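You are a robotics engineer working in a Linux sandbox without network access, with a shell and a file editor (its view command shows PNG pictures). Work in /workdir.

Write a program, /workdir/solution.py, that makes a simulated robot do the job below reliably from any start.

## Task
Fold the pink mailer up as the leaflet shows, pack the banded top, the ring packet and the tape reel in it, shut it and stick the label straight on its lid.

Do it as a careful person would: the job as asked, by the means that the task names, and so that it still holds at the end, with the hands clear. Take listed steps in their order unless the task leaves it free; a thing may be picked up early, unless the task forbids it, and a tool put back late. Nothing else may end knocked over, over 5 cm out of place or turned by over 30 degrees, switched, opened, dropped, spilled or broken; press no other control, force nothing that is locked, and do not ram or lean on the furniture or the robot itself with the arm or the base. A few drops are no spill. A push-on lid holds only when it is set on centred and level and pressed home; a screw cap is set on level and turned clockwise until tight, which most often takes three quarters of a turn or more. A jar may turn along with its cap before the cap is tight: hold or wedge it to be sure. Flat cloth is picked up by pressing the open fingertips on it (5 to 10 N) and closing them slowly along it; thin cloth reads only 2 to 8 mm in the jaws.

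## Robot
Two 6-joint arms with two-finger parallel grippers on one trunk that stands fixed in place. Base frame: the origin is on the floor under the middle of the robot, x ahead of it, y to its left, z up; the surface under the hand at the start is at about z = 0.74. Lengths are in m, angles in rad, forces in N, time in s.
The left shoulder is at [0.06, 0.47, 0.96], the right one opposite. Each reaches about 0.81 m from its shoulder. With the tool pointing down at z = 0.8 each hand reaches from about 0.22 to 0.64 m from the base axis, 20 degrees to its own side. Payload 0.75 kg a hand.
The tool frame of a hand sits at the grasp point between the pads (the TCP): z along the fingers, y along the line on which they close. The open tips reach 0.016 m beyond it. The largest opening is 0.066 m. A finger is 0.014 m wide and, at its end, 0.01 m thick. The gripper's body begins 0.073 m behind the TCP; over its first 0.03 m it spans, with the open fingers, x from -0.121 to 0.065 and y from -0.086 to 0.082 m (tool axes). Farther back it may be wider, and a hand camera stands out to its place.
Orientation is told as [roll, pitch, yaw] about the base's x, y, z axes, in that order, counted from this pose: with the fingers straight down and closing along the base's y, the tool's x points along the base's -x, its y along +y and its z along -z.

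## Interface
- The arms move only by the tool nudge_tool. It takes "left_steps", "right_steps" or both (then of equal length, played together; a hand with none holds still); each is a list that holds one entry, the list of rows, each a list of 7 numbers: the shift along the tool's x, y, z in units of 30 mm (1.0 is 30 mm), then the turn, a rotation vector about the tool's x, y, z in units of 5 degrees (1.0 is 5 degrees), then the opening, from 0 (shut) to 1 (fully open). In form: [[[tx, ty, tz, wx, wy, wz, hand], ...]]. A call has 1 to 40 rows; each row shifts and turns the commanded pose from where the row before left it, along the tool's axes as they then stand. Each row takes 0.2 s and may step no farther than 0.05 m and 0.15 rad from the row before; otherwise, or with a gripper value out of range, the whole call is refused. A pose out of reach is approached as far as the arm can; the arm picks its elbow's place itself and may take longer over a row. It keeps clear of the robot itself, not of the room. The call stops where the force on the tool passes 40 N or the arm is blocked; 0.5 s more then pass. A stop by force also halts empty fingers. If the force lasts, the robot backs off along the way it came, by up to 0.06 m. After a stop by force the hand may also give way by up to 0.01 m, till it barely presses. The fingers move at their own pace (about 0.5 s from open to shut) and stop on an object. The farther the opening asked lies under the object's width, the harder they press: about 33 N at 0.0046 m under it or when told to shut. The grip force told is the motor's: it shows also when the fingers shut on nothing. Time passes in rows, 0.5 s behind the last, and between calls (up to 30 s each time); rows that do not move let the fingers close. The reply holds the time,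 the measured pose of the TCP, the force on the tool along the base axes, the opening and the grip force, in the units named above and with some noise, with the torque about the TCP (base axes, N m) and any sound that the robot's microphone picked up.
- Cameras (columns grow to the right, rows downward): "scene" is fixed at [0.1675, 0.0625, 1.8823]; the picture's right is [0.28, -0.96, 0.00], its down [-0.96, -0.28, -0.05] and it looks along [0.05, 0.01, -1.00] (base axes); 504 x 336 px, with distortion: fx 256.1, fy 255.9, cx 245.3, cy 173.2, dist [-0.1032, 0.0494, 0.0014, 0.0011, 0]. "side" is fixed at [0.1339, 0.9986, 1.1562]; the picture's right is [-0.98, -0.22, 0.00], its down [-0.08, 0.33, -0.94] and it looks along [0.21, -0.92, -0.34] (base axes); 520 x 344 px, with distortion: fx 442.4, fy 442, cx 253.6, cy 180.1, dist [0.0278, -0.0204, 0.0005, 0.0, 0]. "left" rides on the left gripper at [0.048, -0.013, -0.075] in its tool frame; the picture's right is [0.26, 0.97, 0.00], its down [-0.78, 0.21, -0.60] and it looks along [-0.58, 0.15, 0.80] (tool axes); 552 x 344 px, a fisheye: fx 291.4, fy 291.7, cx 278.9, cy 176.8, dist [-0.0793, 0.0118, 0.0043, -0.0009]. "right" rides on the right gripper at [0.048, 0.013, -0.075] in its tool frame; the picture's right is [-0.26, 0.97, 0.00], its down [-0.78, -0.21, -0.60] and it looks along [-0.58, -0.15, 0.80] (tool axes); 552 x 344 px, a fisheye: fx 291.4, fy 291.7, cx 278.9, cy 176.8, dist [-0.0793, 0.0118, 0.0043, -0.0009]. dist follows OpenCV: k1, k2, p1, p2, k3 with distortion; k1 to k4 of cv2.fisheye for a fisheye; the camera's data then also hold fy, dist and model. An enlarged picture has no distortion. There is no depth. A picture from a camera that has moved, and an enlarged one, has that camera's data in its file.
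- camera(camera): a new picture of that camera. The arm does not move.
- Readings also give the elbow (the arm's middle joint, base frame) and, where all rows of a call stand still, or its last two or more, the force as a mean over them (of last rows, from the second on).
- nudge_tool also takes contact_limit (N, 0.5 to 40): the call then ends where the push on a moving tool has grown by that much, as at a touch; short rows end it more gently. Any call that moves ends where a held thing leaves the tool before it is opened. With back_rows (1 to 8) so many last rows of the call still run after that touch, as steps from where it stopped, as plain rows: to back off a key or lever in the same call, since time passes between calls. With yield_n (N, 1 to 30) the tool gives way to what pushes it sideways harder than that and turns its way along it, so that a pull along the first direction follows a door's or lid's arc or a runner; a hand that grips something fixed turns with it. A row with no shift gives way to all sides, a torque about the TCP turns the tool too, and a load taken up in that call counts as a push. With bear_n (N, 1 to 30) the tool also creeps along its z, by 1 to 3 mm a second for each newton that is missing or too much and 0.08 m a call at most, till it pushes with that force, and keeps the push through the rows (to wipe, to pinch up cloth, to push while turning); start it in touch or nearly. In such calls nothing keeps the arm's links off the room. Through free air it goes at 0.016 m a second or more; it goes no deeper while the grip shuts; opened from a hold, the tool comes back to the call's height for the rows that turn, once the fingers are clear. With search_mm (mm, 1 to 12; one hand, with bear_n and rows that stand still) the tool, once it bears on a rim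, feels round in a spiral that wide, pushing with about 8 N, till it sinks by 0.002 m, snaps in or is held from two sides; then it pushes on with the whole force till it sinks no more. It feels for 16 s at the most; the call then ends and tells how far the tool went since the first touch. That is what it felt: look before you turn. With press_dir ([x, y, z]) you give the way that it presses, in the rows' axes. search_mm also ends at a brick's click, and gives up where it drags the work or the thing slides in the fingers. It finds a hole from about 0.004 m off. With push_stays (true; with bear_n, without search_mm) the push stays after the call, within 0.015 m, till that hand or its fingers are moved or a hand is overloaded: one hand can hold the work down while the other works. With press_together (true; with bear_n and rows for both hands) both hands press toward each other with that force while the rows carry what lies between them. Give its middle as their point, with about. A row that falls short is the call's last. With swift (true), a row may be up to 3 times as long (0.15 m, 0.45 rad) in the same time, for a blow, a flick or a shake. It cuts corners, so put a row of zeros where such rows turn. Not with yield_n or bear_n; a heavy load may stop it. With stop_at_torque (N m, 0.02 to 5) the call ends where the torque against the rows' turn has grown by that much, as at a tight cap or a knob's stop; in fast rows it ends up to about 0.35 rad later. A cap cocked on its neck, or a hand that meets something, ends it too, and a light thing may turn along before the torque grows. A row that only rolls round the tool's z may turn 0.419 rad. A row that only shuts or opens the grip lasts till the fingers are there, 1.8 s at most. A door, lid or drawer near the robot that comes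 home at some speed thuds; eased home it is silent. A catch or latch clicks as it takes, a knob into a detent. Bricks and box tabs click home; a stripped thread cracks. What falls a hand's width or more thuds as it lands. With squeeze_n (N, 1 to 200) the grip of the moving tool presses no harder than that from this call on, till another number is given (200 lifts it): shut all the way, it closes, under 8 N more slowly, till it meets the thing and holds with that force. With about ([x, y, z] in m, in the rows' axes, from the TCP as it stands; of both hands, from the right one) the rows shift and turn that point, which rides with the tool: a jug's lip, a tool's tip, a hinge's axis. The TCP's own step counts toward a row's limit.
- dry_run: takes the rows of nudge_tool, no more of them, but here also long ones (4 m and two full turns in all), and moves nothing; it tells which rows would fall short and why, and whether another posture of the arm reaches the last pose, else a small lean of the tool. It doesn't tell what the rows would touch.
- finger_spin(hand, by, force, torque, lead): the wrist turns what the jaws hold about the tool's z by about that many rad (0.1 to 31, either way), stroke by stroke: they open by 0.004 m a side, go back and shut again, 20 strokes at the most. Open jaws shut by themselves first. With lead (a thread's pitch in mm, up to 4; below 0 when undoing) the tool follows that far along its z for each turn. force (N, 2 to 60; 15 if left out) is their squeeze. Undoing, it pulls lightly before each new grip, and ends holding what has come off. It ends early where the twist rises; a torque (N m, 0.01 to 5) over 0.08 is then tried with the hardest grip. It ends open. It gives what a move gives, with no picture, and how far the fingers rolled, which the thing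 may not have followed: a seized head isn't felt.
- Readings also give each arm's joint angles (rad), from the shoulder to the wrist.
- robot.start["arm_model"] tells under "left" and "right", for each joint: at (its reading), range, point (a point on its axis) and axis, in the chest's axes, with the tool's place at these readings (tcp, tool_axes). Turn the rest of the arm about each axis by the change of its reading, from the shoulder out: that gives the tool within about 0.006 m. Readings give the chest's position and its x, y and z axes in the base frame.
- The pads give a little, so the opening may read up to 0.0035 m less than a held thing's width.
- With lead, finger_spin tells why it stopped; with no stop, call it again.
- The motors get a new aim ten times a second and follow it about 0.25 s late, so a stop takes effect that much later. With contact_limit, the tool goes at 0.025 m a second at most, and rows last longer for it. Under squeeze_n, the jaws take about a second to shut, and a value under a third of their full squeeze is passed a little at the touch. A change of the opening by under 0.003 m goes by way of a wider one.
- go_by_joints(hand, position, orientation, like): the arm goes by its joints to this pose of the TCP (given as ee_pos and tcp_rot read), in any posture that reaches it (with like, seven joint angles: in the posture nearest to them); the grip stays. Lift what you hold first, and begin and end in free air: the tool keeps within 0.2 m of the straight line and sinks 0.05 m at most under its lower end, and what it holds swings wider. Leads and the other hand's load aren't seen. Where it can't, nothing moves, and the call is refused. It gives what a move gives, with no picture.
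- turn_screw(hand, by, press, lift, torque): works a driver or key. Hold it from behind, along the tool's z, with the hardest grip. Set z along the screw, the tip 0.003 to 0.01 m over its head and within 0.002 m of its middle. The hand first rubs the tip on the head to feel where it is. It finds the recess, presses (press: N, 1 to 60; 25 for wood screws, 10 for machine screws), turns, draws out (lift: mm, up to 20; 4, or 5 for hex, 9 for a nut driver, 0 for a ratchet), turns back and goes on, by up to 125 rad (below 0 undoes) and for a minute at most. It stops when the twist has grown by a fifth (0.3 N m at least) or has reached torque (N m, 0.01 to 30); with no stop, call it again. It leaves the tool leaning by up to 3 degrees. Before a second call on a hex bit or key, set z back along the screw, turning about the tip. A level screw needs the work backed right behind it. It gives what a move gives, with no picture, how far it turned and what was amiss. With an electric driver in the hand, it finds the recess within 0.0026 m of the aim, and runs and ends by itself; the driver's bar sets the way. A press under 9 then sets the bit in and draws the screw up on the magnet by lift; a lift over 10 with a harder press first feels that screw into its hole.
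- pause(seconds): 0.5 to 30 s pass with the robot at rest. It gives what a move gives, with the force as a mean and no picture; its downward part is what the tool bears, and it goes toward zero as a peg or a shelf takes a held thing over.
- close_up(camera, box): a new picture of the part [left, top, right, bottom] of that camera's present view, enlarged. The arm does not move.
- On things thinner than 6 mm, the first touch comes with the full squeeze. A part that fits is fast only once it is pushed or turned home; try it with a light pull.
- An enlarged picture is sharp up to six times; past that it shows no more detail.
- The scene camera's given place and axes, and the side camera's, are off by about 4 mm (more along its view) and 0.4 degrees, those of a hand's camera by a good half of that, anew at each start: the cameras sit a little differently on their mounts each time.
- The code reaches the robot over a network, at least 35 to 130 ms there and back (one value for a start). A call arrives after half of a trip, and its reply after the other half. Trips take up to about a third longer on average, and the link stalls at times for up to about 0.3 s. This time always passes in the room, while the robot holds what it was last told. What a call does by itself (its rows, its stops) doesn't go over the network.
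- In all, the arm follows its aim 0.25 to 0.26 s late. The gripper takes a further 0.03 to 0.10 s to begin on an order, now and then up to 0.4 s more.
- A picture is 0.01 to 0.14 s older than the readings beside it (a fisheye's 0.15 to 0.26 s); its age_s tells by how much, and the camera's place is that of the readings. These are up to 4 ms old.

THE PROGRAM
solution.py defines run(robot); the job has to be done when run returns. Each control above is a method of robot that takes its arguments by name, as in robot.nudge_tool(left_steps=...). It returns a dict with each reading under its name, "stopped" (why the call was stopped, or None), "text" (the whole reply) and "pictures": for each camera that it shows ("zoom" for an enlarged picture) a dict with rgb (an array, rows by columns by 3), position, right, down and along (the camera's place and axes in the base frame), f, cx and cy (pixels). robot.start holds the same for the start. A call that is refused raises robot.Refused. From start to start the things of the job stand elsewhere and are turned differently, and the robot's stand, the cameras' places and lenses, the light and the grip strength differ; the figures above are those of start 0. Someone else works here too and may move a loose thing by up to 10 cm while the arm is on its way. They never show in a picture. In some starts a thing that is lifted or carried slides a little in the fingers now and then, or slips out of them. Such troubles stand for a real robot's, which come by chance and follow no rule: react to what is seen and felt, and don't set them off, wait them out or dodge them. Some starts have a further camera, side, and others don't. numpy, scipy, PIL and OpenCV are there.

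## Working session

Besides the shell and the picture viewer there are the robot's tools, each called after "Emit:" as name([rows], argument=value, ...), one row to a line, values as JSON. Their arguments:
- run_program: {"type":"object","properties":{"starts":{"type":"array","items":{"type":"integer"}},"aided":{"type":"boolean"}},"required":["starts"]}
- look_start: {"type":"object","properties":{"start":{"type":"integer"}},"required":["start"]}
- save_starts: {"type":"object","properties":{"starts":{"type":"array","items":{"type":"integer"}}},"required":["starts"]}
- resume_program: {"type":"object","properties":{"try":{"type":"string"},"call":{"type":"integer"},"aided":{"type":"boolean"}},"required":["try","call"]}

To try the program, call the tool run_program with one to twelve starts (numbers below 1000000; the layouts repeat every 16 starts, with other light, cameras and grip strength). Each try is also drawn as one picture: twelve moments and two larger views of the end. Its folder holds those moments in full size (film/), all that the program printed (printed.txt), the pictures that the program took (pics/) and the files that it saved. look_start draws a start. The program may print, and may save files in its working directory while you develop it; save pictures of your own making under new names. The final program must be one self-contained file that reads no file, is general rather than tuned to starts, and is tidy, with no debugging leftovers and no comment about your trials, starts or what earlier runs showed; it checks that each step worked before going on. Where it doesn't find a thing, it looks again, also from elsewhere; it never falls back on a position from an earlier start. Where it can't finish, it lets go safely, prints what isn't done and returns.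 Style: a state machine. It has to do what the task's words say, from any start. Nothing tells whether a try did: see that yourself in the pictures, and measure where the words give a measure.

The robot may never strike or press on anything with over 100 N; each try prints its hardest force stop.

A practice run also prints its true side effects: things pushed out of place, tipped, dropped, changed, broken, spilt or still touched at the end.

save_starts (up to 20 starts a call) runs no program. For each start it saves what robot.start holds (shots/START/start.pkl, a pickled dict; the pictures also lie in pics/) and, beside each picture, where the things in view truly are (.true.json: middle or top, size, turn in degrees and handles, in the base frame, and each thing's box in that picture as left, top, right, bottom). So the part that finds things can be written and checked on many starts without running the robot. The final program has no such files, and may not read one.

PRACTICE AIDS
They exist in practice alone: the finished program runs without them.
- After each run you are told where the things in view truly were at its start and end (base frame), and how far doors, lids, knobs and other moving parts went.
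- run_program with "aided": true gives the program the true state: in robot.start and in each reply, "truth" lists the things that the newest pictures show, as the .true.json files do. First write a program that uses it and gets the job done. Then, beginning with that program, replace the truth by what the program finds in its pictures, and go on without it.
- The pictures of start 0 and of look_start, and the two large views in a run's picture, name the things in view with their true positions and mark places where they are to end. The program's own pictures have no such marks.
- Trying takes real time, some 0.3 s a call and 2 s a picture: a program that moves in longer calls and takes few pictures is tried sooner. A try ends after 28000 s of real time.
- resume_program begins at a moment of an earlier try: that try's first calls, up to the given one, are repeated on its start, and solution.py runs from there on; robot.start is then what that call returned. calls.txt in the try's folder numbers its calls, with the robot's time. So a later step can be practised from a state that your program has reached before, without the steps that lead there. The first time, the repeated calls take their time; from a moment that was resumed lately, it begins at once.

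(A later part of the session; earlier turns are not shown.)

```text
truly, parts that move: pink mailer front wall turns from 90 (shut) to 0 (open) degrees: -0 at the start, -0 to 138.2 on the way, 84.2 at the end; pink mailer right front ear turns from 90 (shut) to 0 (open) degrees: -0 at the start, -4.4 to 157 on the way, 89.4 at the end; pink mailer right outer wall turns from 90 (shut) to 0 (open) degrees: -0 at the start, -1.4 to 90.3 on the way, 89.6 at the end; pink mailer left front ear turns from 90 (shut) to 0 (open) degrees: -0 at the start, -4.4 to 159 on the way, 89.4 at the end; pink mailer back wall turns from 90 (shut) to 0 (open) degrees: -0 at the start, -0.7 to 92.8 on the way, 82.8 at the end; pink mailer left outer wall turns from 90 (shut) to 0 (open) degrees: 0 at the start, -1 to 90.5 on the way, 89.6 at the end; pink mailer right wall top turns from 90 (shut) to 0 (open) degrees: 0 at the start, -2.9 to 96.5 on the way, 86.7 at the end; pink mailer right back ear turns from 90 (shut) to 0 (open) degrees: 0 at the start, -21.5 to 151.3 on the way, 89.4 at the end

start 111: the program ran to its end; ended at 1137 s after 531 calls; force stops 1, the hardest at 44 N; side effects: none; picture: runs/112_start111/film.png
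truly, at the start (base frame, m): pink mailer middle [0.36, 0.106, 0.741], turned -61.0 degrees; banded top middle [0.475, 0.413, 0.757], turned -85.0 degrees; pink mailer inside top [0.364, 0.107, 0.743], turned -61.0 degrees; ring packet middle [0.474, 0.567, 0.748], turned -56.0 degrees; tape reel middle [0.33, 0.386, 0.757], turned -89.0 degrees; label middle [0.374, -0.275, 0.815], turned -90.0 degrees; pink mailer right front ear middle [0.336, -0.024, 0.741], turned to -0.0 degrees (shut 90.0, open 0.0); pink mailer front wall middle [0.286, 0.064, 0.741], turned to 0.0 degrees (shut 90.0, open 0.0); small green board middle [0.405, 0.412, 0.744], turned -89.0 degrees; pink mailer right outer wall middle [0.418, 0.001, 0.741], turned to -0.0 degrees (shut 90.0, open 0.0); pink mailer right wall top middle [0.438, -0.034, 0.741], turned to 0.0 degrees (shut 90.0, open 0.0); pink mailer left front ear middle [0.237, 0.154, 0.741], turned to -0.0 degrees (shut 90.0, open 0.0); pink mailer right inner wall middle [0.456, -0.068, 0.741], turned to 0.0 degrees (shut 90.0, open 0.0); pink mailer left lid wing middle [0.459, 0.273, 0.741], turned to 0.0 degrees (shut 90.0, open 0.0); pink mailer left back ear middle [0.384, 0.235, 0.741], turned to 0.0 degrees (shut 90.0, open 0.0); pink mailer right back ear middle [0.483, 0.057, 0.741], turned to 0.0 degrees (shut 90.0, open 0.0)
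truly, at the end (base frame, m): pink mailer middle [0.332, 0.043, 0.741], turned -97.0 degrees; label middle [0.341, 0.019, 0.815], turned -96.0 degrees; pink mailer left wall top middle [0.341, 0.123, 0.814], turned to 92.9 degrees (shut 90.0, open 0.0); pink mailer left lid wing middle [0.351, 0.113, 0.787], turned to 89.2 degrees (shut 90.0, open 0.0); pink mailer left outer wall middle [0.342, 0.126, 0.778], turned to 89.6 degrees (shut 90.0, open 0.0); pink mailer left back ear middle [0.372, 0.119, 0.779], turned to 89.4 degrees (shut 90.0, open 0.0); pink mailer left inner wall middle [0.341, 0.119, 0.779], turned to 86.5 degrees (shut 90.0, open 0.0); pink mailer left front ear middle [0.311, 0.126, 0.778], turned to 89.4 degrees (shut 90.0, open 0.0); pink mailer lid middle [0.341, 0.042, 0.814], turned to 96.8 degrees (shut 90.0, open 0.0); pink mailer tuck flap middle [0.29, 0.048, 0.78], turned to 81.9 degrees (shut 90.0, open 0.0); pink mailer back wall middle [0.384, 0.037, 0.778], turned to 83.8 degrees (shut 90.0, open 0.0); pink mailer front wall middle [0.28, 0.049, 0.777], turned to 84.6 degrees (shut 90.0, open 0.0); small green board middle [0.405, 0.412, 0.744], turned -89.0 degrees; pink mailer right wall top middle [0.322, -0.037, 0.814], turned to 92.9 degrees (shut 90.0, open 0.0); pink mailer right lid wing middle [0.334, -0.029, 0.787], turned to 91.0 degrees (shut 90.0, open 0.0); label feeder middle [0.414, -0.274, 0.777], turned -91.0 degrees
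truly, parts that move: pink mailer right front ear turns from 90 (shut) to 0 (open) degrees: -0 at the start, -6.3 to 159.4 on the way, 89.4 at the end; pink mailer front wall turns from 90 (shut) to 0 (open) degrees: 0 at the start, 0 to 139.3 on the way, 84.6 at the end; pink mailer right outer wall turns from 90 (shut) to 0 (open) degrees: -0 at the start, -1.8 to 90.3 on the way, 89.6 at the end; pink mailer right wall top turns from 90 (shut) to 0 (open) degrees: 0 at the start, -2.8 to 94.9 on the way, 92.9 at the end; pink mailer left front ear turns from 90 (shut) to 0 (open) degrees: -0 at the start, -6.3 to 157 on the way, 89.4 at the end; pink mailer right inner wall turns from 90 (shut) to 0 (open) degrees: 0 at the start, -0.1 to 110.4 on the way, 86.4 at the end; pink mailer left lid wing turns from 90 (shut) to 0 (open) degrees: 0 at the start, -15.1 to 154.5 on the way, 89.2 at the end; pink mailer left back ear turns from 90 (shut) to 0 (open) degrees: 0 at the start, -13 to 144.4 on the way, 89.4 at the end

start 112: the program ran to its end; ended at 1200 s after 579 calls; force stops 0; side effects: none; picture: runs/112_start112/film.png
truly, at the start (base frame, m): pink mailer middle [0.26, 0.005, 0.741], turned -114.0 degrees; banded top middle [0.398, 0.374, 0.757], turned -94.0 degrees; pink mailer inside top [0.264, 0.003, 0.743], turned -114.0 degrees; ring packet middle [0.309, 0.486, 0.748], turned 176.0 degrees; tape reel middle [0.251, 0.37, 0.757], turned -98.0 degrees; label middle [0.276, -0.337, 0.815], turned -91.0 degrees; small green board middle [0.329, 0.384, 0.744], turned -98.0 degrees; pink mailer back wall middle [0.339, -0.03, 0.741], turned to -0.0 degrees (shut 90.0, open 0.0); pink mailer left back ear middle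 [0.379, 0.063, 0.741], turned to 0.0 degrees (shut 90.0, open 0.0); pink mailer left outer wall middle [0.309, 0.115, 0.741], turned to -0.0 degrees (shut 90.0, open 0.0); pink mailer front wall middle [0.183, 0.04, 0.741], turned to -0.0 degrees (shut 90.0, open 0.0); pink mailer right back ear middle [0.296, -0.122, 0.741], turned to 0.0 degrees (shut 90.0, open 0.0); pink mailer right outer wall middle [0.211, -0.105, 0.741], turned to -0.0 degrees (shut 90.0, open 0.0); pink mailer left front ear middle [0.225, 0.132, 0.741], turned to -0.0 degrees (shut 90.0, open 0.0); pink mailer lid middle [0.415, -0.064, 0.741], turned to -0.0 degrees (shut 90.0, open 0.0); pink mailer left wall top middle [0.326, 0.151, 0.741], turned to 0.0 degrees (shut 90.0, open 0.0)
truly, at the end (base frame, m): pink mailer middle [0.31, 0.054, 0.741], turned -98.0 degrees; pink mailer inside top [0.314, 0.053, 0.743], turned -98.0 degrees; tape reel middle [0.312, 0.052, 0.784], turned -122.0 degrees; label middle [0.276, -0.337, 0.815], turned -91.0 degrees; label feeder middle [0.316, -0.338, 0.777], turned -91.0 degrees; small green board middle [0.329, 0.383, 0.744], turned -98.0 degrees; skirt on a hanger middle [0.498, -0.725, 1.092], turned -178.0 degrees; pink mailer left wall top middle [0.322, 0.133, 0.815], turned to 85.3 degrees (shut 90.0, open 0.0); pink mailer left front ear middle [0.291, 0.138, 0.778], turned to 89.4 degrees (shut 90.0, open 0.0); pink mailer left outer wall middle [0.322, 0.137, 0.778], turned to 89.5 degrees (shut 90.0, open 0.0); pink mailer left lid wing middle [0.332, 0.124, 0.792], turned to 89.5 degrees (shut 90.0, open 0.0); pink mailer left back ear middle [0.355, 0.128, 0.779], turned to 89.5 degrees (shut 90.0, open 0.0); pink mailer lid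 middle [0.324, 0.052, 0.819], turned to 92.7 degrees (shut 90.0, open 0.0); blouse on a hanger middle [0.494, -0.803, 1.118], turned 178.0 degrees; pink mailer tuck flap middle [0.27, 0.06, 0.792], turned to 83.9 degrees (shut 90.0, open 0.0)
truly, parts that move: pink mailer back wall turns from 90 (shut) to 0 (open) degrees: -0 at the start, -0.7 to 97.4 on the way, 80.7 at the end; pink mailer left back ear turns from 90 (shut) to 0 (open) degrees: 0 at the start, -15.5 to 147 on the way, 89.5 at the end; pink mailer left outer wall turns from 90 (shut) to 0 (open) degrees: -0 at the start, -1.7 to 90.6 on the way, 89.5 at the end; pink mailer front wall turns from 90 (shut) to 0 (open) degrees: -0 at the start, -0 to 139.8 on the way, 84.3 at the end; pink mailer right back ear turns from 90 (shut) to 0 (open) degrees: 0 at the start, -14.2 to 145.5 on the way, 89.4 at the end; pink mailer right outer wall turns from 90 (shut) to 0 (open) degrees: -0 at the start, -1.6 to 90.3 on the way, 89.7 at the end; pink mailer left front ear turns from 90 (shut) to 0 (open) degrees: -0 at the start, -6.7 to 158.6 on the way, 89.4 at the end; pink mailer lid turns from 90 (shut) to 0 (open) degrees: -0 at the start, -1.1 to 102.4 on the way, 92.7 at the end
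Stopped: the lid does not stay shut. Not done: shut the lid; stick the label on.

start 113: the program ran to its end; ended at 1380 s after 680 calls; force stops 0; side effects: none; picture: runs/112_start113/film.png
truly, at the start (base frame, m): pink mailer middle [0.307, 0.043, 0.741], turned -75.0 degrees; banded top middle [0.451, 0.558, 0.748], turned 163.0 degrees; pink mailer inside top [0.311, 0.044, 0.743], turned -75.0 degrees; ring packet middle [0.35, 0.44, 0.757], turned -98.0 degrees; tape reel middle [0.263, 0.293, 0.75], turned 0.0 degrees; label middle [0.329, -0.308, 0.815], turned -92.0 degrees; pink mailer front wall middle [0.225, 0.021, 0.741], turned to -0.0 degrees (shut 90.0, open 0.0); pink mailer back wall middle [0.39, 0.065, 0.741], turned to -0.0 degrees (shut 90.0, open 0.0); pink mailer left front ear middle [0.2, 0.12, 0.741], turned to -0.0 degrees (shut 90.0, open 0.0); pink mailer right front ear middle [0.251, -0.076, 0.741], turned to -0.0 degrees (shut 90.0, open 0.0); pink mailer left outer wall middle [0.277, 0.159, 0.742], turned to 0.0 degrees (shut 90.0, open 0.0); pink mailer right outer wall middle [0.337, -0.073, 0.741], turned to -0.0 degrees (shut 90.0, open 0.0); pink mailer left back ear middle [0.362, 0.163, 0.741], turned to 0.0 degrees (shut 90.0, open 0.0); pink mailer right back ear middle [0.414, -0.034, 0.741], turned to 0.0 degrees (shut 90.0, open 0.0); pink mailer left wall top middle [0.266, 0.198, 0.742], turned to -0.0 degrees (shut 90.0, open 0.0); pink mailer right wall top middle [0.347, -0.112, 0.741], turned to 0.0 degrees (shut 90.0, open 0.0)
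truly, at the end (base frame, m): pink mailer middle [0.286, 0.06, 0.741], turned -82.0 degrees; banded top middle [0.293, 0.062, 0.751], turned 99.0 degrees; pink mailer inside top [0.29, 0.061, 0.743], turned -82.0 degrees; ring packet middle [0.292, 0.06, 0.768], turned -170.0 degrees; tape reel middle [0.293, 0.06, 0.784], turned -170.0 degrees; label middle [0.301, 0.042, 0.815], turned -82.0 degrees; label feeder middle [0.369, -0.309, 0.777], turned -92.0 degrees; small green board middle [0.355, 0.42, 0.744], turned -90.0 degrees; pink mailer left wall top middle [0.275, 0.14, 0.815], turned to 87.8 degrees (shut 90.0, open 0.0); skirt on a hanger middle [0.548, -0.675, 1.092], turned -178.0 degrees; pink mailer left back ear middle [0.307, 0.144, 0.779], turned to 89.4 degrees (shut 90.0, open 0.0); pink mailer left outer wall middle [0.275, 0.143, 0.778], turned to 89.6 degrees (shut 90.0, open 0.0); pink mailer left lid wing middle [0.289, 0.134, 0.787], turned to 89.2 degrees (shut 90.0, open 0.0); pink mailer left front ear middle [0.244, 0.136, 0.778], turned to 89.4 degrees (shut 90.0, open 0.0); pink mailer lid middle [0.297, 0.062, 0.814], turned to 97.9 degrees (shut 90.0, open 0.0); blouse on a hanger middle [0.544, -0.753, 1.118], turned 178.0 degrees
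truly, parts that move: pink mailer front wall turns from 90 (shut) to 0 (open) degrees: -0 at the start, -0 to 139.2 on the way, 84.2 at the end; pink mailer back wall turns from 90 (shut) to 0 (open) degrees: -0 at the start, -0.6 to 91.1 on the way, 82.5 at the end; pink mailer left front ear turns from 90 (shut) to 0 (open) degrees: -0 at the start, -6.1 to 156.7 on the way, 89.4 at the end; pink mailer right front ear turns from 90 (shut) to 0 (open) degrees: -0 at the start, -6.1 to 160.4 on the way, 89.4 at the end; pink mailer left outer wall turns from 90 (shut) to 0 (open) degrees: 0 at the start, -0.1 to 90.5 on the way, 89.6 at the end; pink mailer right outer wall turns from 90 (shut) to 0 (open) degrees: -0 at the start, -2.8 to 90.3 on the way, 89.6 at the end; pink mailer left back ear turns from 90 (shut) to 0 (open) degrees: 0 at the start, -15.3 to 141.6 on the way, 89.4 at the end; pink mailer right back ear turns from 90 (shut) to 0 (open) degrees: 0 at the start, -15.3 to 144.4 on the way, 89.4 at the end
Stopped: the lid does not stay shut. Not done: .

start 114: the program ran to its end; ended at 1199 s after 571 calls; force stops 0; side effects: none; picture: runs/112_start114/film.png
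truly, at the start (base frame, m): pink mailer middle [0.247, -0.004, 0.741], turned -64.0 degrees; banded top middle [0.423, 0.333, 0.757], turned -91.0 degrees; pink mailer inside top [0.251, -0.002, 0.743], turned -64.0 degrees; ring packet middle [0.35, 0.359, 0.757], turned -103.0 degrees; tape reel middle [0.276, 0.321, 0.757], turned -95.0 degrees; label middle [0.274, -0.375, 0.815], turned -90.0 degrees; pink mailer back wall middle [0.324, 0.033, 0.741], turned to -0.0 degrees (shut 90.0, open 0.0); pink mailer right back ear middle [0.367, -0.059, 0.741], turned to 0.0 degrees (shut 90.0, open 0.0); pink mailer right outer wall middle [0.299, -0.112, 0.741], turned to -0.0 degrees (shut 90.0, open 0.0); pink mailer front wall middle [0.17, -0.041, 0.741], turned to -0.0 degrees (shut 90.0, open 0.0); pink mailer left back ear middle [0.278, 0.124, 0.741], turned to 0.0 degrees (shut 90.0, open 0.0); pink mailer lid middle [0.4, 0.07, 0.741], turned to -0.0 degrees (shut 90.0, open 0.0); pink mailer left outer wall middle [0.195, 0.104, 0.741], turned to -0.0 degrees (shut 90.0, open 0.0); pink mailer right front ear middle [0.215, -0.132, 0.741], turned to -0.0 degrees (shut 90.0, open 0.0); pink mailer right wall top middle [0.316, -0.148, 0.741], turned to 0.0 degrees (shut 90.0, open 0.0); pink mailer right lid wing middle [0.441, -0.02, 0.741], turned to 0.0 degrees (shut 90.0, open 0.0)
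truly, at the end (base frame, m): pink mailer middle [0.323, 0.043, 0.741], turned -90.0 degrees; label middle [0.335, 0.02, 0.816], turned -87.0 degrees; pink mailer left wall top middle [0.322, 0.123, 0.814], turned to 93.7 degrees (shut 90.0, open 0.0); pink mailer left lid wing middle [0.333, 0.114, 0.787], turned to 93.7 degrees (shut 90.0, open 0.0); pink mailer left outer wall middle [0.322, 0.127, 0.778], turned to 89.6 degrees (shut 90.0, open 0.0); pink mailer left back ear middle [0.353, 0.124, 0.779], turned to 89.4 degrees (shut 90.0, open 0.0); pink mailer left inner wall middle [0.322, 0.12, 0.778], turned to 85.8 degrees (shut 90.0, open 0.0); pink mailer left front ear middle [0.291, 0.123, 0.778], turned to 89.4 degrees (shut 90.0, open 0.0); pink mailer lid middle [0.332, 0.043, 0.814], turned to 96.4 degrees (shut 90.0, open 0.0); small green board middle [0.353, 0.339, 0.744], turned -95.0 degrees; label feeder middle [0.315, -0.375, 0.777], turned -90.0 degrees; pink mailer tuck flap middle [0.28, 0.043, 0.781], turned to 82.2 degrees (shut 90.0, open 0.0); pink mailer back wall middle [0.376, 0.044, 0.778], turned to 84.1 degrees (shut 90.0, open 0.0); pink mailer front wall middle [0.27, 0.043, 0.777], turned to 84.5 degrees (shut 90.0, open 0.0); pink mailer right wall top middle [0.323, -0.037, 0.814], turned to 93.2 degrees (shut 90.0, open 0.0); pink mailer right lid wing middle [0.334, -0.027, 0.787], turned to 93.0 degrees (shut 90.0, open 0.0)
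truly, parts that move: pink mailer back wall turns from 90 (shut) to 0 (open) degrees: -0 at the start, -0.7 to 92.8 on the way, 84.1 at the end; pink mailer right back ear turns from 90 (shut) to 0 (open) degrees: 0 at the start, -15.2 to 149.8 on the way, 89.4 at the end; pink mailer right outer wall turns from 90 (shut) to 0 (open) degrees: -0 at the start, -0.7 to 90.3 on the way, 89.6 at the end; pink mailer front wall turns from 90 (shut) to 0 (open) degrees: -0 at the start, -0 to 141.2 on the way, 84.5 at the end; pink mailer left back ear turns from 90 (shut) to 0 (open) degrees: 0 at the start, -15.2 to 143.6 on the way, 89.4 at the end; pink mailer lid turns from 90 (shut) to 0 (open) degrees: -0 at the start, -0.4 to 98.9 on the way, 96.4 at the end; pink mailer left outer wall turns from 90 (shut) to 0 (open) degrees: -0 at the start, -0.1 to 90.5 on the way, 89.6 at the end; pink mailer right front ear turns from 90 (shut) to 0 (open) degrees: -0 at the start, -9.6 to 159.5 on the way, 89.4 at the end

start 115: the program ran to its end; ended at 1253 s after 604 calls; force stops 0; side effects: none; picture: runs/112_start115/film.png
truly, at the start (base frame, m): pink mailer middle [0.327, -0.014, 0.741], turned -125.0 degrees; banded top middle [0.421, 0.354, 0.757], turned -90.0 degrees; pink mailer inside top [0.33, -0.016, 0.743], turned -125.0 degrees; ring packet middle [0.439, 0.49, 0.748], turned -4.0 degrees; tape reel middle [0.275, 0.341, 0.757], turned -94.0 degrees; label middle [0.324, -0.325, 0.815], turned -90.0 degrees; pink mailer back wall middle [0.397, -0.063, 0.741], turned to -0.0 degrees (shut 90.0, open 0.0); small green board middle [0.352, 0.36, 0.744], turned -94.0 degrees; pink mailer right back ear middle [0.337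, -0.145, 0.741], turned to 0.0 degrees (shut 90.0, open 0.0); pink mailer right outer wall middle [0.258, -0.112, 0.741], turned to -0.0 degrees (shut 90.0, open 0.0); pink mailer front wall middle [0.257, 0.035, 0.741], turned to -0.0 degrees (shut 90.0, open 0.0); pink mailer left back ear middle [0.454, 0.021, 0.741], turned to 0.0 degrees (shut 90.0, open 0.0); pink mailer left outer wall middle [0.396, 0.084, 0.741], turned to -0.0 degrees (shut 90.0, open 0.0); pink mailer lid middle [0.466, -0.112, 0.741], turned to -0.0 degrees (shut 90.0, open 0.0); pink mailer right front ear middle [0.2, -0.048, 0.741], turned to -0.0 degrees (shut 90.0, open 0.0); pink mailer right wall top middle [0.235, -0.144, 0.741], turned to 0.0 degrees (shut 90.0, open 0.0)
truly, at the end (base frame, m): pink mailer middle [0.31, 0.047, 0.741], turned -97.0 degrees; pink mailer inside top [0.314, 0.046, 0.743], turned -97.0 degrees; tape reel middle [0.315, 0.046, 0.784], turned -132.0 degrees; label middle [0.319, 0.022, 0.82], turned -97.0 degrees; pink mailer left wall top middle [0.32, 0.126, 0.815], turned to 89.7 degrees (shut 90.0, open 0.0); pink mailer left lid wing middle [0.329, 0.117, 0.792], turned to 90.4 degrees (shut 90.0, open 0.0); pink mailer left outer wall middle [0.321, 0.13, 0.778], turned to 89.5 degrees (shut 90.0, open 0.0); pink mailer left back ear middle [0.352, 0.122, 0.779], turned to 89.3 degrees (shut 90.0, open 0.0); pink mailer left inner wall middle [0.32, 0.122, 0.779], turned to 89.7 degrees (shut 90.0, open 0.0); pink mailer left front ear middle [0.289, 0.13, 0.779], turned to 89.4 degrees (shut 90.0, open 0.0); pink mailer lid middle [0.321, 0.045, 0.818], turned to 92.2 degrees (shut 90.0, open 0.0); small green board middle [0.352, 0.36,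 0.744], turned -94.0 degrees; pink mailer tuck flap middle [0.269, 0.052, 0.79], turned to 84.7 degrees (shut 90.0, open 0.0); pink mailer back wall middle [0.363, 0.04, 0.778], turned to 82.4 degrees (shut 90.0, open 0.0); pink mailer front wall middle [0.257, 0.054, 0.777], turned to 83.3 degrees (shut 90.0, open 0.0); label feeder middle [0.365, -0.325, 0.777], turned -90.0 degrees
truly, parts that move: pink mailer back wall turns from 90 (shut) to 0 (open) degrees: -0 at the start, -0.7 to 92.8 on the way, 82.4 at the end; pink mailer right back ear turns from 90 (shut) to 0 (open) degrees: 0 at the start, -16.4 to 151 on the way, 89.4 at the end; pink mailer right outer wall turns from 90 (shut) to 0 (open) degrees: -0 at the start, -0.9 to 90.3 on the way, 89.6 at the end; pink mailer front wall turns from 90 (shut) to 0 (open) degrees: -0 at the start, -0 to 138.4 on the way, 83.3 at the end; pink mailer left back ear turns from 90 (shut) to 0 (open) degrees: 0 at the start, -16.4 to 148.5 on the way, 89.3 at the end; pink mailer left outer wall turns from 90 (shut) to 0 (open) degrees: -0 at the start, -1.4 to 90.5 on the way, 89.5 at the end; pink mailer lid turns from 90 (shut) to 0 (open) degrees: -0 at the start, -1.4 to 100.7 on the way, 92.2 at the end; pink mailer right front ear turns from 90 (shut) to 0 (open) degrees: -0 at the start, -4.8 to 158.5 on the way, 89.4 at the end

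start 116: the program ran to its end; ended at 1232 s after 595 calls; force stops 0; side effects: none; picture: runs/112_start116/film.png
truly, at the start (base frame, m): pink mailer middle [0.295, -0.067, 0.741], turned -112.0 degrees; banded top middle [0.434, 0.316, 0.757], turned -83.0 degrees; pink mailer inside top [0.298, -0.068, 0.743], turned -112.0 degrees; ring packet middle [0.358, 0.332, 0.757], turned -95.0 degrees; tape reel middle [0.291, 0.283, 0.757], turned -87.0 degrees; label middle [0.328, -0.437, 0.815], turned -89.0 degrees; pink mailer left inner wall middle [0.37, 0.117, 0.741], turned to 0.0 degrees (shut 90.0, open 0.0); small green board middle [0.364, 0.312, 0.744], turned -87.0 degrees; pink mailer left wall top middle [0.355, 0.081, 0.741], turned to 0.0 degrees (shut 90.0, open 0.0); pink mailer left outer wall middle [0.34, 0.044, 0.741], turned to -0.0 degrees (shut 90.0, open 0.0); pink mailer front wall middle [0.216, -0.035, 0.741], turned to -0.0 degrees (shut 90.0, open 0.0); pink mailer left front ear middle [0.255, 0.059, 0.741], turned to -0.0 degrees (shut 90.0, open 0.0); pink mailer right outer wall middle [0.249, -0.178, 0.741], turned to -0.0 degrees (shut 90.0, open 0.0); pink mailer back wall middle [0.374, -0.099, 0.741], turned to -0.0 degrees (shut 90.0, open 0.0); pink mailer right front ear middle [0.178, -0.129, 0.741], turned to -0.0 degrees (shut 90.0, open 0.0); pink mailer right back ear middle [0.334, -0.193, 0.741], turned to 0.0 degrees (shut 90.0, open 0.0)
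truly, at the end (base frame, m): pink mailer middle [0.323, 0.04, 0.741], turned -100.0 degrees; tape reel middle [0.325, 0.039, 0.784], turned 112.0 degrees; label middle [0.328, -0.437, 0.815], turned -89.0 degrees; label feeder middle [0.369, -0.437, 0.777], turned -89.0 degrees; small green board middle [0.364, 0.312, 0.744], turned -87.0 degrees; pink mailer left wall top middle [0.337, 0.119, 0.815], turned to 88.1 degrees (shut 90.0, open 0.0); pink mailer left front ear middle [0.307, 0.124, 0.778], turned to 89.4 degrees (shut 90.0, open 0.0); pink mailer left outer wall middle [0.338, 0.122, 0.778], turned to 89.5 degrees (shut 90.0, open 0.0); pink mailer left lid wing middle [0.348, 0.108, 0.789], turned to 90.9 degrees (shut 90.0, open 0.0); pink mailer left back ear middle [0.369, 0.113, 0.779], turned to 89.3 degrees (shut 90.0, open 0.0); pink mailer right wall top middle [0.309, -0.039, 0.815], turned to 83.8 degrees (shut 90.0, open 0.0); pink mailer lid middle [0.335, 0.038, 0.815], turned to 96.4 degrees (shut 90.0, open 0.0)
truly, parts that move: pink mailer left inner wall turns from 90 (shut) to 0 (open) degrees: 0 at the start, 0 to 111.3 on the way, 91.4 at the end; pink mailer left wall top turns from 90 (shut) to 0 (open) degrees: 0 at the start, -1.5 to 94.6 on the way, 88.1 at the end; pink mailer left outer wall turns from 90 (shut) to 0 (open) degrees: -0 at the start, -1.2 to 90.5 on the way, 89.5 at the end; pink mailer front wall turns from 90 (shut) to 0 (open) degrees: -0 at the start, -0 to 140.6 on the way, 84.2 at the end; pink mailer left front ear turns from 90 (shut) to 0 (open) degrees: -0 at the start, -8.2 to 156.7 on the way, 89.4 at the end; pink mailer right outer wall turns from 90 (shut) to 0 (open) degrees: -0 at the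 start, -0.6 to 90.3 on the way, 89.7 at the end; pink mailer back wall turns from 90 (shut) to 0 (open) degrees: -0 at the start, -0.7 to 92.8 on the way, 81.7 at the end; pink mailer right front ear turns from 90 (shut) to 0 (open) degrees: -0 at the start, -8.2 to 156.9 on the way, 89.4 at the end
Stopped: the lid does not stay shut. Not done: shut the lid; stick the label on.

start 117: the program ran to its end; ended at 1039 s after 518 calls; force stops 0; side effects: order box lid is still touched; order box flap is still touched; picture: runs/112_start117/film.png
truly, at the start (base frame, m): pink mailer middle [0.334, 0.048, 0.741], turned -101.0 degrees; banded top middle [0.448, 0.372, 0.757], turned -83.0 degrees; pink mailer inside top [0.338, 0.047, 0.743], turned -101.0 degrees; ring packet middle [0.372, 0.389, 0.757], turned -95.0 degrees; tape reel middle [0.304, 0.341, 0.757], turned -87.0 degrees; label middle [0.324, -0.325, 0.815], turned -90.0 degrees; pink mailer front wall middle [0.25, 0.065, 0.741], turned to -0.0 degrees (shut 90.0, open 0.0); pink mailer right front ear middle [0.232, -0.035, 0.741], turned to -0.0 degrees (shut 90.0, open 0.0); pink mailer right outer wall middle [0.31, -0.07, 0.741], turned to -0.0 degrees (shut 90.0, open 0.0); pink mailer right wall top middle [0.302, -0.109, 0.741], turned to 0.0 degrees (shut 90.0, open 0.0); pink mailer back wall middle [0.418, 0.031, 0.741], turned to -0.0 degrees (shut 90.0, open 0.0); pink mailer right back ear middle [0.396, -0.068, 0.741], turned to 0.0 degrees (shut 90.0, open 0.0); pink mailer left front ear middle [0.271, 0.164, 0.741], turned to -0.0 degrees (shut 90.0, open 0.0); pink mailer right inner wall middle [0.295, -0.147, 0.741], turned to 0.0 degrees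 (shut 90.0, open 0.0); pink mailer left outer wall middle [0.357, 0.166, 0.741], turned to -0.0 degrees (shut 90.0, open 0.0); pink mailer left back ear middle [0.436, 0.131, 0.741], turned to 0.0 degrees (shut 90.0, open 0.0)
truly, at the end (base frame, m): pink mailer middle [0.316, 0.417, 0.902], turned 2.0 degrees; banded top middle [0.307, 0.42, 0.908], turned 1.0 degrees; label middle [0.324, -0.325, 0.815], turned -90.0 degrees; pink mailer right lid wing middle [0.316, 0.43, 1.038], turned to 88.0 degrees (shut 90.0, open 0.0); pink mailer tuck flap middle [0.237, 0.417, 1.026], turned to 115.4 degrees (shut 90.0, open 0.0); pink mailer lid middle [0.25, 0.453, 1.004], turned to 8.5 degrees (shut 90.0, open 0.0); pink mailer right wall top middle [0.344, 0.417, 1.007], turned to 83.4 degrees (shut 90.0, open 0.0); pink mailer right inner wall middle [0.36, 0.418, 0.975], turned to 96.0 degrees (shut 90.0, open 0.0); pink mailer right outer wall middle [0.367, 0.419, 0.978], turned to 89.7 degrees (shut 90.0, open 0.0); pink mailer right back ear middle [0.364, 0.445, 0.975], turned to 89.4 degrees (shut 90.0, open 0.0); pink mailer right front ear middle [0.366, 0.391, 0.974], turned to 89.8 degrees (shut 90.0, open 0.0); pink mailer back wall middle [0.294, 0.464, 0.933], turned to 91.0 degrees (shut 90.0, open 0.0); pink mailer front wall middle [0.299, 0.367, 0.932], turned to 89.8 degrees (shut 90.0, open 0.0); pink mailer left lid wing middle [0.194, 0.425, 0.96], turned to 91.1 degrees (shut 90.0, open 0.0); pink mailer left wall top middle [0.21, 0.412, 0.92], turned to 93.6 degrees (shut 90.0, open 0.0); pink mailer left inner wall middle [0.232, 0.413, 0.892], turned to 85.8 degrees (shut 90.0, open 0.0)
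truly, parts that move: pink mailer front wall turns from 90 (shut) to 0 (open) degrees: -0 at the start, -0 to 141 on the way, 89.8 at the end; pink mailer right front ear turns from 90 (shut) to 0 (open) degrees: -0 at the start, -9.1 to 159.7 on the way, 89.8 at the end; pink mailer right outer wall turns from 90 (shut) to 0 (open) degrees: -0 at the start, -1.8 to 90.3 on the way, 89.7 at the end; pink mailer right wall top turns from 90 (shut) to 0 (open) degrees: 0 at the start, -1.6 to 93.1 on the way, 83.4 at the end; pink mailer back wall turns from 90 (shut) to 0 (open) degrees: -0 at the start, -0.8 to 92.8 on the way, 91 at the end; pink mailer right back ear turns from 90 (shut) to 0 (open) degrees: 0 at the start, -13.6 to 147.4 on the way, 89.4 at the end; pink mailer left front ear turns from 90 (shut) to 0 (open) degrees: -0 at the start, -9.1 to 158.9 on the way, 89.4 at the end; pink mailer right inner wall turns from 90 (shut) to 0 (open) degrees: 0 at the start, -0.1 to 110.9 on the way, 96 at the end
Stopped: the mailer does not look as it should. Not done: shut the lid; stick the label on.

start 118: the program ran to its end; ended at 1201 s after 575 calls; force stops 0; side effects: none; picture: runs/112_start118/film.png
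truly, at the start (base frame, m): pink mailer middle [0.382, -0.034, 0.741], turned -126.0 degrees; banded top middle [0.478, 0.328, 0.757], turned -102.0 degrees; pink mailer inside top [0.386, -0.036, 0.743], turned -126.0 degrees; ring packet middle [0.412, 0.368, 0.757], turned -114.0 degrees; tape reel middle [0.332, 0.345, 0.757], turned -106.0 degrees; label middle [0.324, -0.375, 0.815], turned -90.0 degrees; pink mailer right outer wall middle [0.312, -0.131, 0.741], turned to -0.0 degrees (shut 90.0, open 0.0); pink mailer right front ear middle [0.255, -0.066, 0.741], turned to -0.0 degrees (shut 90.0, open 0.0); pink mailer front wall middle [0.313, 0.016, 0.741], turned to -0.0 degrees (shut 90.0, open 0.0); pink mailer right wall top middle [0.288, -0.163, 0.741], turned to 0.0 degrees (shut 90.0, open 0.0); pink mailer right back ear middle [0.39, -0.165, 0.741], turned to 0.0 degrees (shut 90.0, open 0.0); pink mailer back wall middle [0.452, -0.084, 0.741], turned to -0.0 degrees (shut 90.0, open 0.0); pink mailer right inner wall middle [0.265, -0.194, 0.741], turned to 0.0 degrees (shut 90.0, open 0.0); pink mailer left front ear middle [0.374, 0.098, 0.741], turned to -0.0 degrees (shut 90.0, open 0.0); pink mailer left outer wall middle [0.453, 0.063, 0.741], turned to -0.0 degrees (shut 90.0, open 0.0); pink mailer right lid wing middle [0.46, -0.213, 0.741], turned to 0.0 degrees (shut 90.0, open 0.0)
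truly, at the end (base frame, m): pink mailer middle [0.313, 0.047, 0.741], turned -93.0 degrees; banded top middle [0.316, 0.047, 0.751], turned -92.0 degrees; pink mailer inside top [0.317, 0.046, 0.743], turned -93.0 degrees; tape reel middle [0.318, 0.046, 0.784], turned -154.0 degrees; label middle [0.325, 0.024, 0.817], turned -93.0 degrees; pink mailer left wall top middle [0.317, 0.127, 0.814], turned to 91.0 degrees (shut 90.0, open 0.0); pink mailer left lid wing middle [0.328, 0.118, 0.788], turned to 90.5 degrees (shut 90.0, open 0.0); pink mailer left outer wall middle [0.317, 0.13, 0.778], turned to 89.6 degrees (shut 90.0, open 0.0); pink mailer left back ear middle [0.349, 0.125, 0.779], turned to 89.4 degrees (shut 90.0, open 0.0); pink mailer left inner wall middle [0.317, 0.123, 0.779], turned to 88.5 degrees (shut 90.0, open 0.0); pink mailer left front ear middle [0.286, 0.128, 0.778], turned to 89.4 degrees (shut 90.0, open 0.0); pink mailer lid middle [0.324, 0.046, 0.815], turned to 95.9 degrees (shut 90.0, open 0.0); small green board middle [0.411, 0.348, 0.744], turned -106.0 degrees; pink mailer tuck flap middle [0.272, 0.049, 0.783], turned to 82.4 degrees (shut 90.0, open 0.0); label feeder middle [0.365, -0.375, 0.777], turned -90.0 degrees; pink mailer back wall middle [0.367, 0.044, 0.778], turned to 82.9 degrees (shut 90.0, open 0.0)
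truly, parts that move: pink mailer right outer wall turns from 90 (shut) to 0 (open) degrees: -0 at the start, -0.6 to 90.3 on the way, 89.6 at the end; pink mailer right front ear turns from 90 (shut) to 0 (open) degrees: -0 at the start, -9 to 156.6 on the way, 89.4 at the end; pink mailer front wall turns from 90 (shut) to 0 (open) degrees: -0 at the start, -0 to 141 on the way, 84.4 at the end; pink mailer right wall top turns from 90 (shut) to 0 (open) degrees: 0 at the start, -1.7 to 94.7 on the way, 92.2 at the end; pink mailer right back ear turns from 90 (shut) to 0 (open) degrees: 0 at the start, -16.4 to 148.3 on the way, 89.4 at the end; pink mailer back wall turns from 90 (shut) to 0 (open) degrees: -0 at the start, -0.8 to 92.8 on the way, 82.9 at the end; pink mailer right inner wall turns from 90 (shut) to 0 (open) degrees: 0 at the start, -0.1 to 110.9 on the way, 87.2 at the end; pink mailer left front ear turns from 90 (shut) to 0 (open) degrees: -0 at the start, -9 to 158.1 on the way, 89.4 at the end

start 119: the program ran to its end; ended at 1177 s after 543 calls; force stops 0; side effects: none; picture: runs/112_start119/film.png
truly, at the start (base frame, m): pink mailer middle [0.33, -0.059, 0.741], turned -112.0 degrees; banded top middle [0.418, 0.318, 0.757], turned -94.0 degrees; pink mailer inside top [0.333, -0.061, 0.743], turned -112.0 degrees; ring packet middle [0.347, 0.349, 0.757], turned -106.0 degrees; tape reel middle [0.271, 0.314, 0.757], turned -98.0 degrees; label middle [0.275, -0.375, 0.815], turned -90.0 degrees; pink mailer front wall middle [0.25, -0.028, 0.741], turned to -0.0 degrees (shut 90.0, open 0.0); pink mailer right front ear middle [0.214, -0.123, 0.741], turned to -0.0 degrees (shut 90.0, open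 0.0); pink mailer right outer wall middle [0.285, -0.171, 0.741], turned to -0.0 degrees (shut 90.0, open 0.0); pink mailer right wall top middle [0.271, -0.208, 0.741], turned to 0.0 degrees (shut 90.0, open 0.0); pink mailer back wall middle [0.409, -0.091, 0.741], turned to -0.0 degrees (shut 90.0, open 0.0); pink mailer right back ear middle [0.37, -0.184, 0.741], turned to 0.0 degrees (shut 90.0, open 0.0); pink mailer left front ear middle [0.289, 0.066, 0.741], turned to -0.0 degrees (shut 90.0, open 0.0); pink mailer left outer wall middle [0.374, 0.052, 0.741], turned to -0.0 degrees (shut 90.0, open 0.0); pink mailer right inner wall middle [0.256, -0.244, 0.741], turned to 0.0 degrees (shut 90.0, open 0.0); pink mailer left inner wall middle [0.403, 0.126, 0.741], turned to 0.0 degrees (shut 90.0, open 0.0)
truly, at the end (base frame, m): pink mailer middle [0.303, 0.048, 0.741], turned -97.0 degrees; pink mailer inside top [0.307, 0.047, 0.743], turned -97.0 degrees; ring packet middle [0.31, 0.047, 0.768], turned 174.0 degrees; label middle [0.314, 0.023, 0.817], turned -96.0 degrees; pink mailer left wall top middle [0.313, 0.127, 0.815], turned to 90.0 degrees (shut 90.0, open 0.0); pink mailer left lid wing middle [0.323, 0.116, 0.789], turned to 94.2 degrees (shut 90.0, open 0.0); pink mailer left outer wall middle [0.313, 0.131, 0.778], turned to 89.5 degrees (shut 90.0, open 0.0); pink mailer left back ear middle [0.345, 0.123, 0.779], turned to 89.4 degrees (shut 90.0, open 0.0); pink mailer left front ear middle [0.282, 0.131, 0.778], turned to 89.4 degrees (shut 90.0, open 0.0); pink mailer lid middle [0.314, 0.046, 0.815], turned to 95.9 degrees (shut 90.0, open 0.0); small green board middle [0.349, 0.328, 0.744], turned -98.0 degrees; label feeder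 middle [0.315, -0.375, 0.777], turned -90.0 degrees; pink mailer tuck flap middle [0.262, 0.053, 0.784], turned to 82.2 degrees (shut 90.0, open 0.0); pink mailer back wall middle [0.356, 0.041, 0.778], turned to 82.4 degrees (shut 90.0, open 0.0); pink mailer front wall middle [0.25, 0.054, 0.777], turned to 84.4 degrees (shut 90.0, open 0.0); pink mailer right wall top middle [0.293, -0.032, 0.815], turned to 88.7 degrees (shut 90.0, open 0.0)
truly, parts that move: pink mailer front wall turns from 90 (shut) to 0 (open) degrees: -0 at the start, -0 to 141.7 on the way, 84.4 at the end; pink mailer right front ear turns from 90 (shut) to 0 (open) degrees: -0 at the start, -10.5 to 158.6 on the way, 89.4 at the end; pink mailer right outer wall turns from 90 (shut) to 0 (open) degrees: -0 at the start, -1.4 to 90 on the way, 89.6 at the end; pink mailer right wall top turns from 90 (shut) to 0 (open) degrees: 0 at the start, -0.4 to 94.7 on the way, 88.7 at the end; pink mailer back wall turns from 90 (shut) to 0 (open) degrees: -0 at the start, -0.7 to 91.1 on the way, 82.4 at the end; pink mailer right back ear turns from 90 (shut) to 0 (open) degrees: 0 at the start, -16.7 to 148.1 on the way, 89.4 at the end; pink mailer left front ear turns from 90 (shut) to 0 (open) degrees: -0 at the start, -10.5 to 159.5 on the way, 89.4 at the end; pink mailer left outer wall turns from 90 (shut) to 0 (open) degrees: -0 at the start, -0.5 to 90.4 on the way, 89.5 at the end
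```

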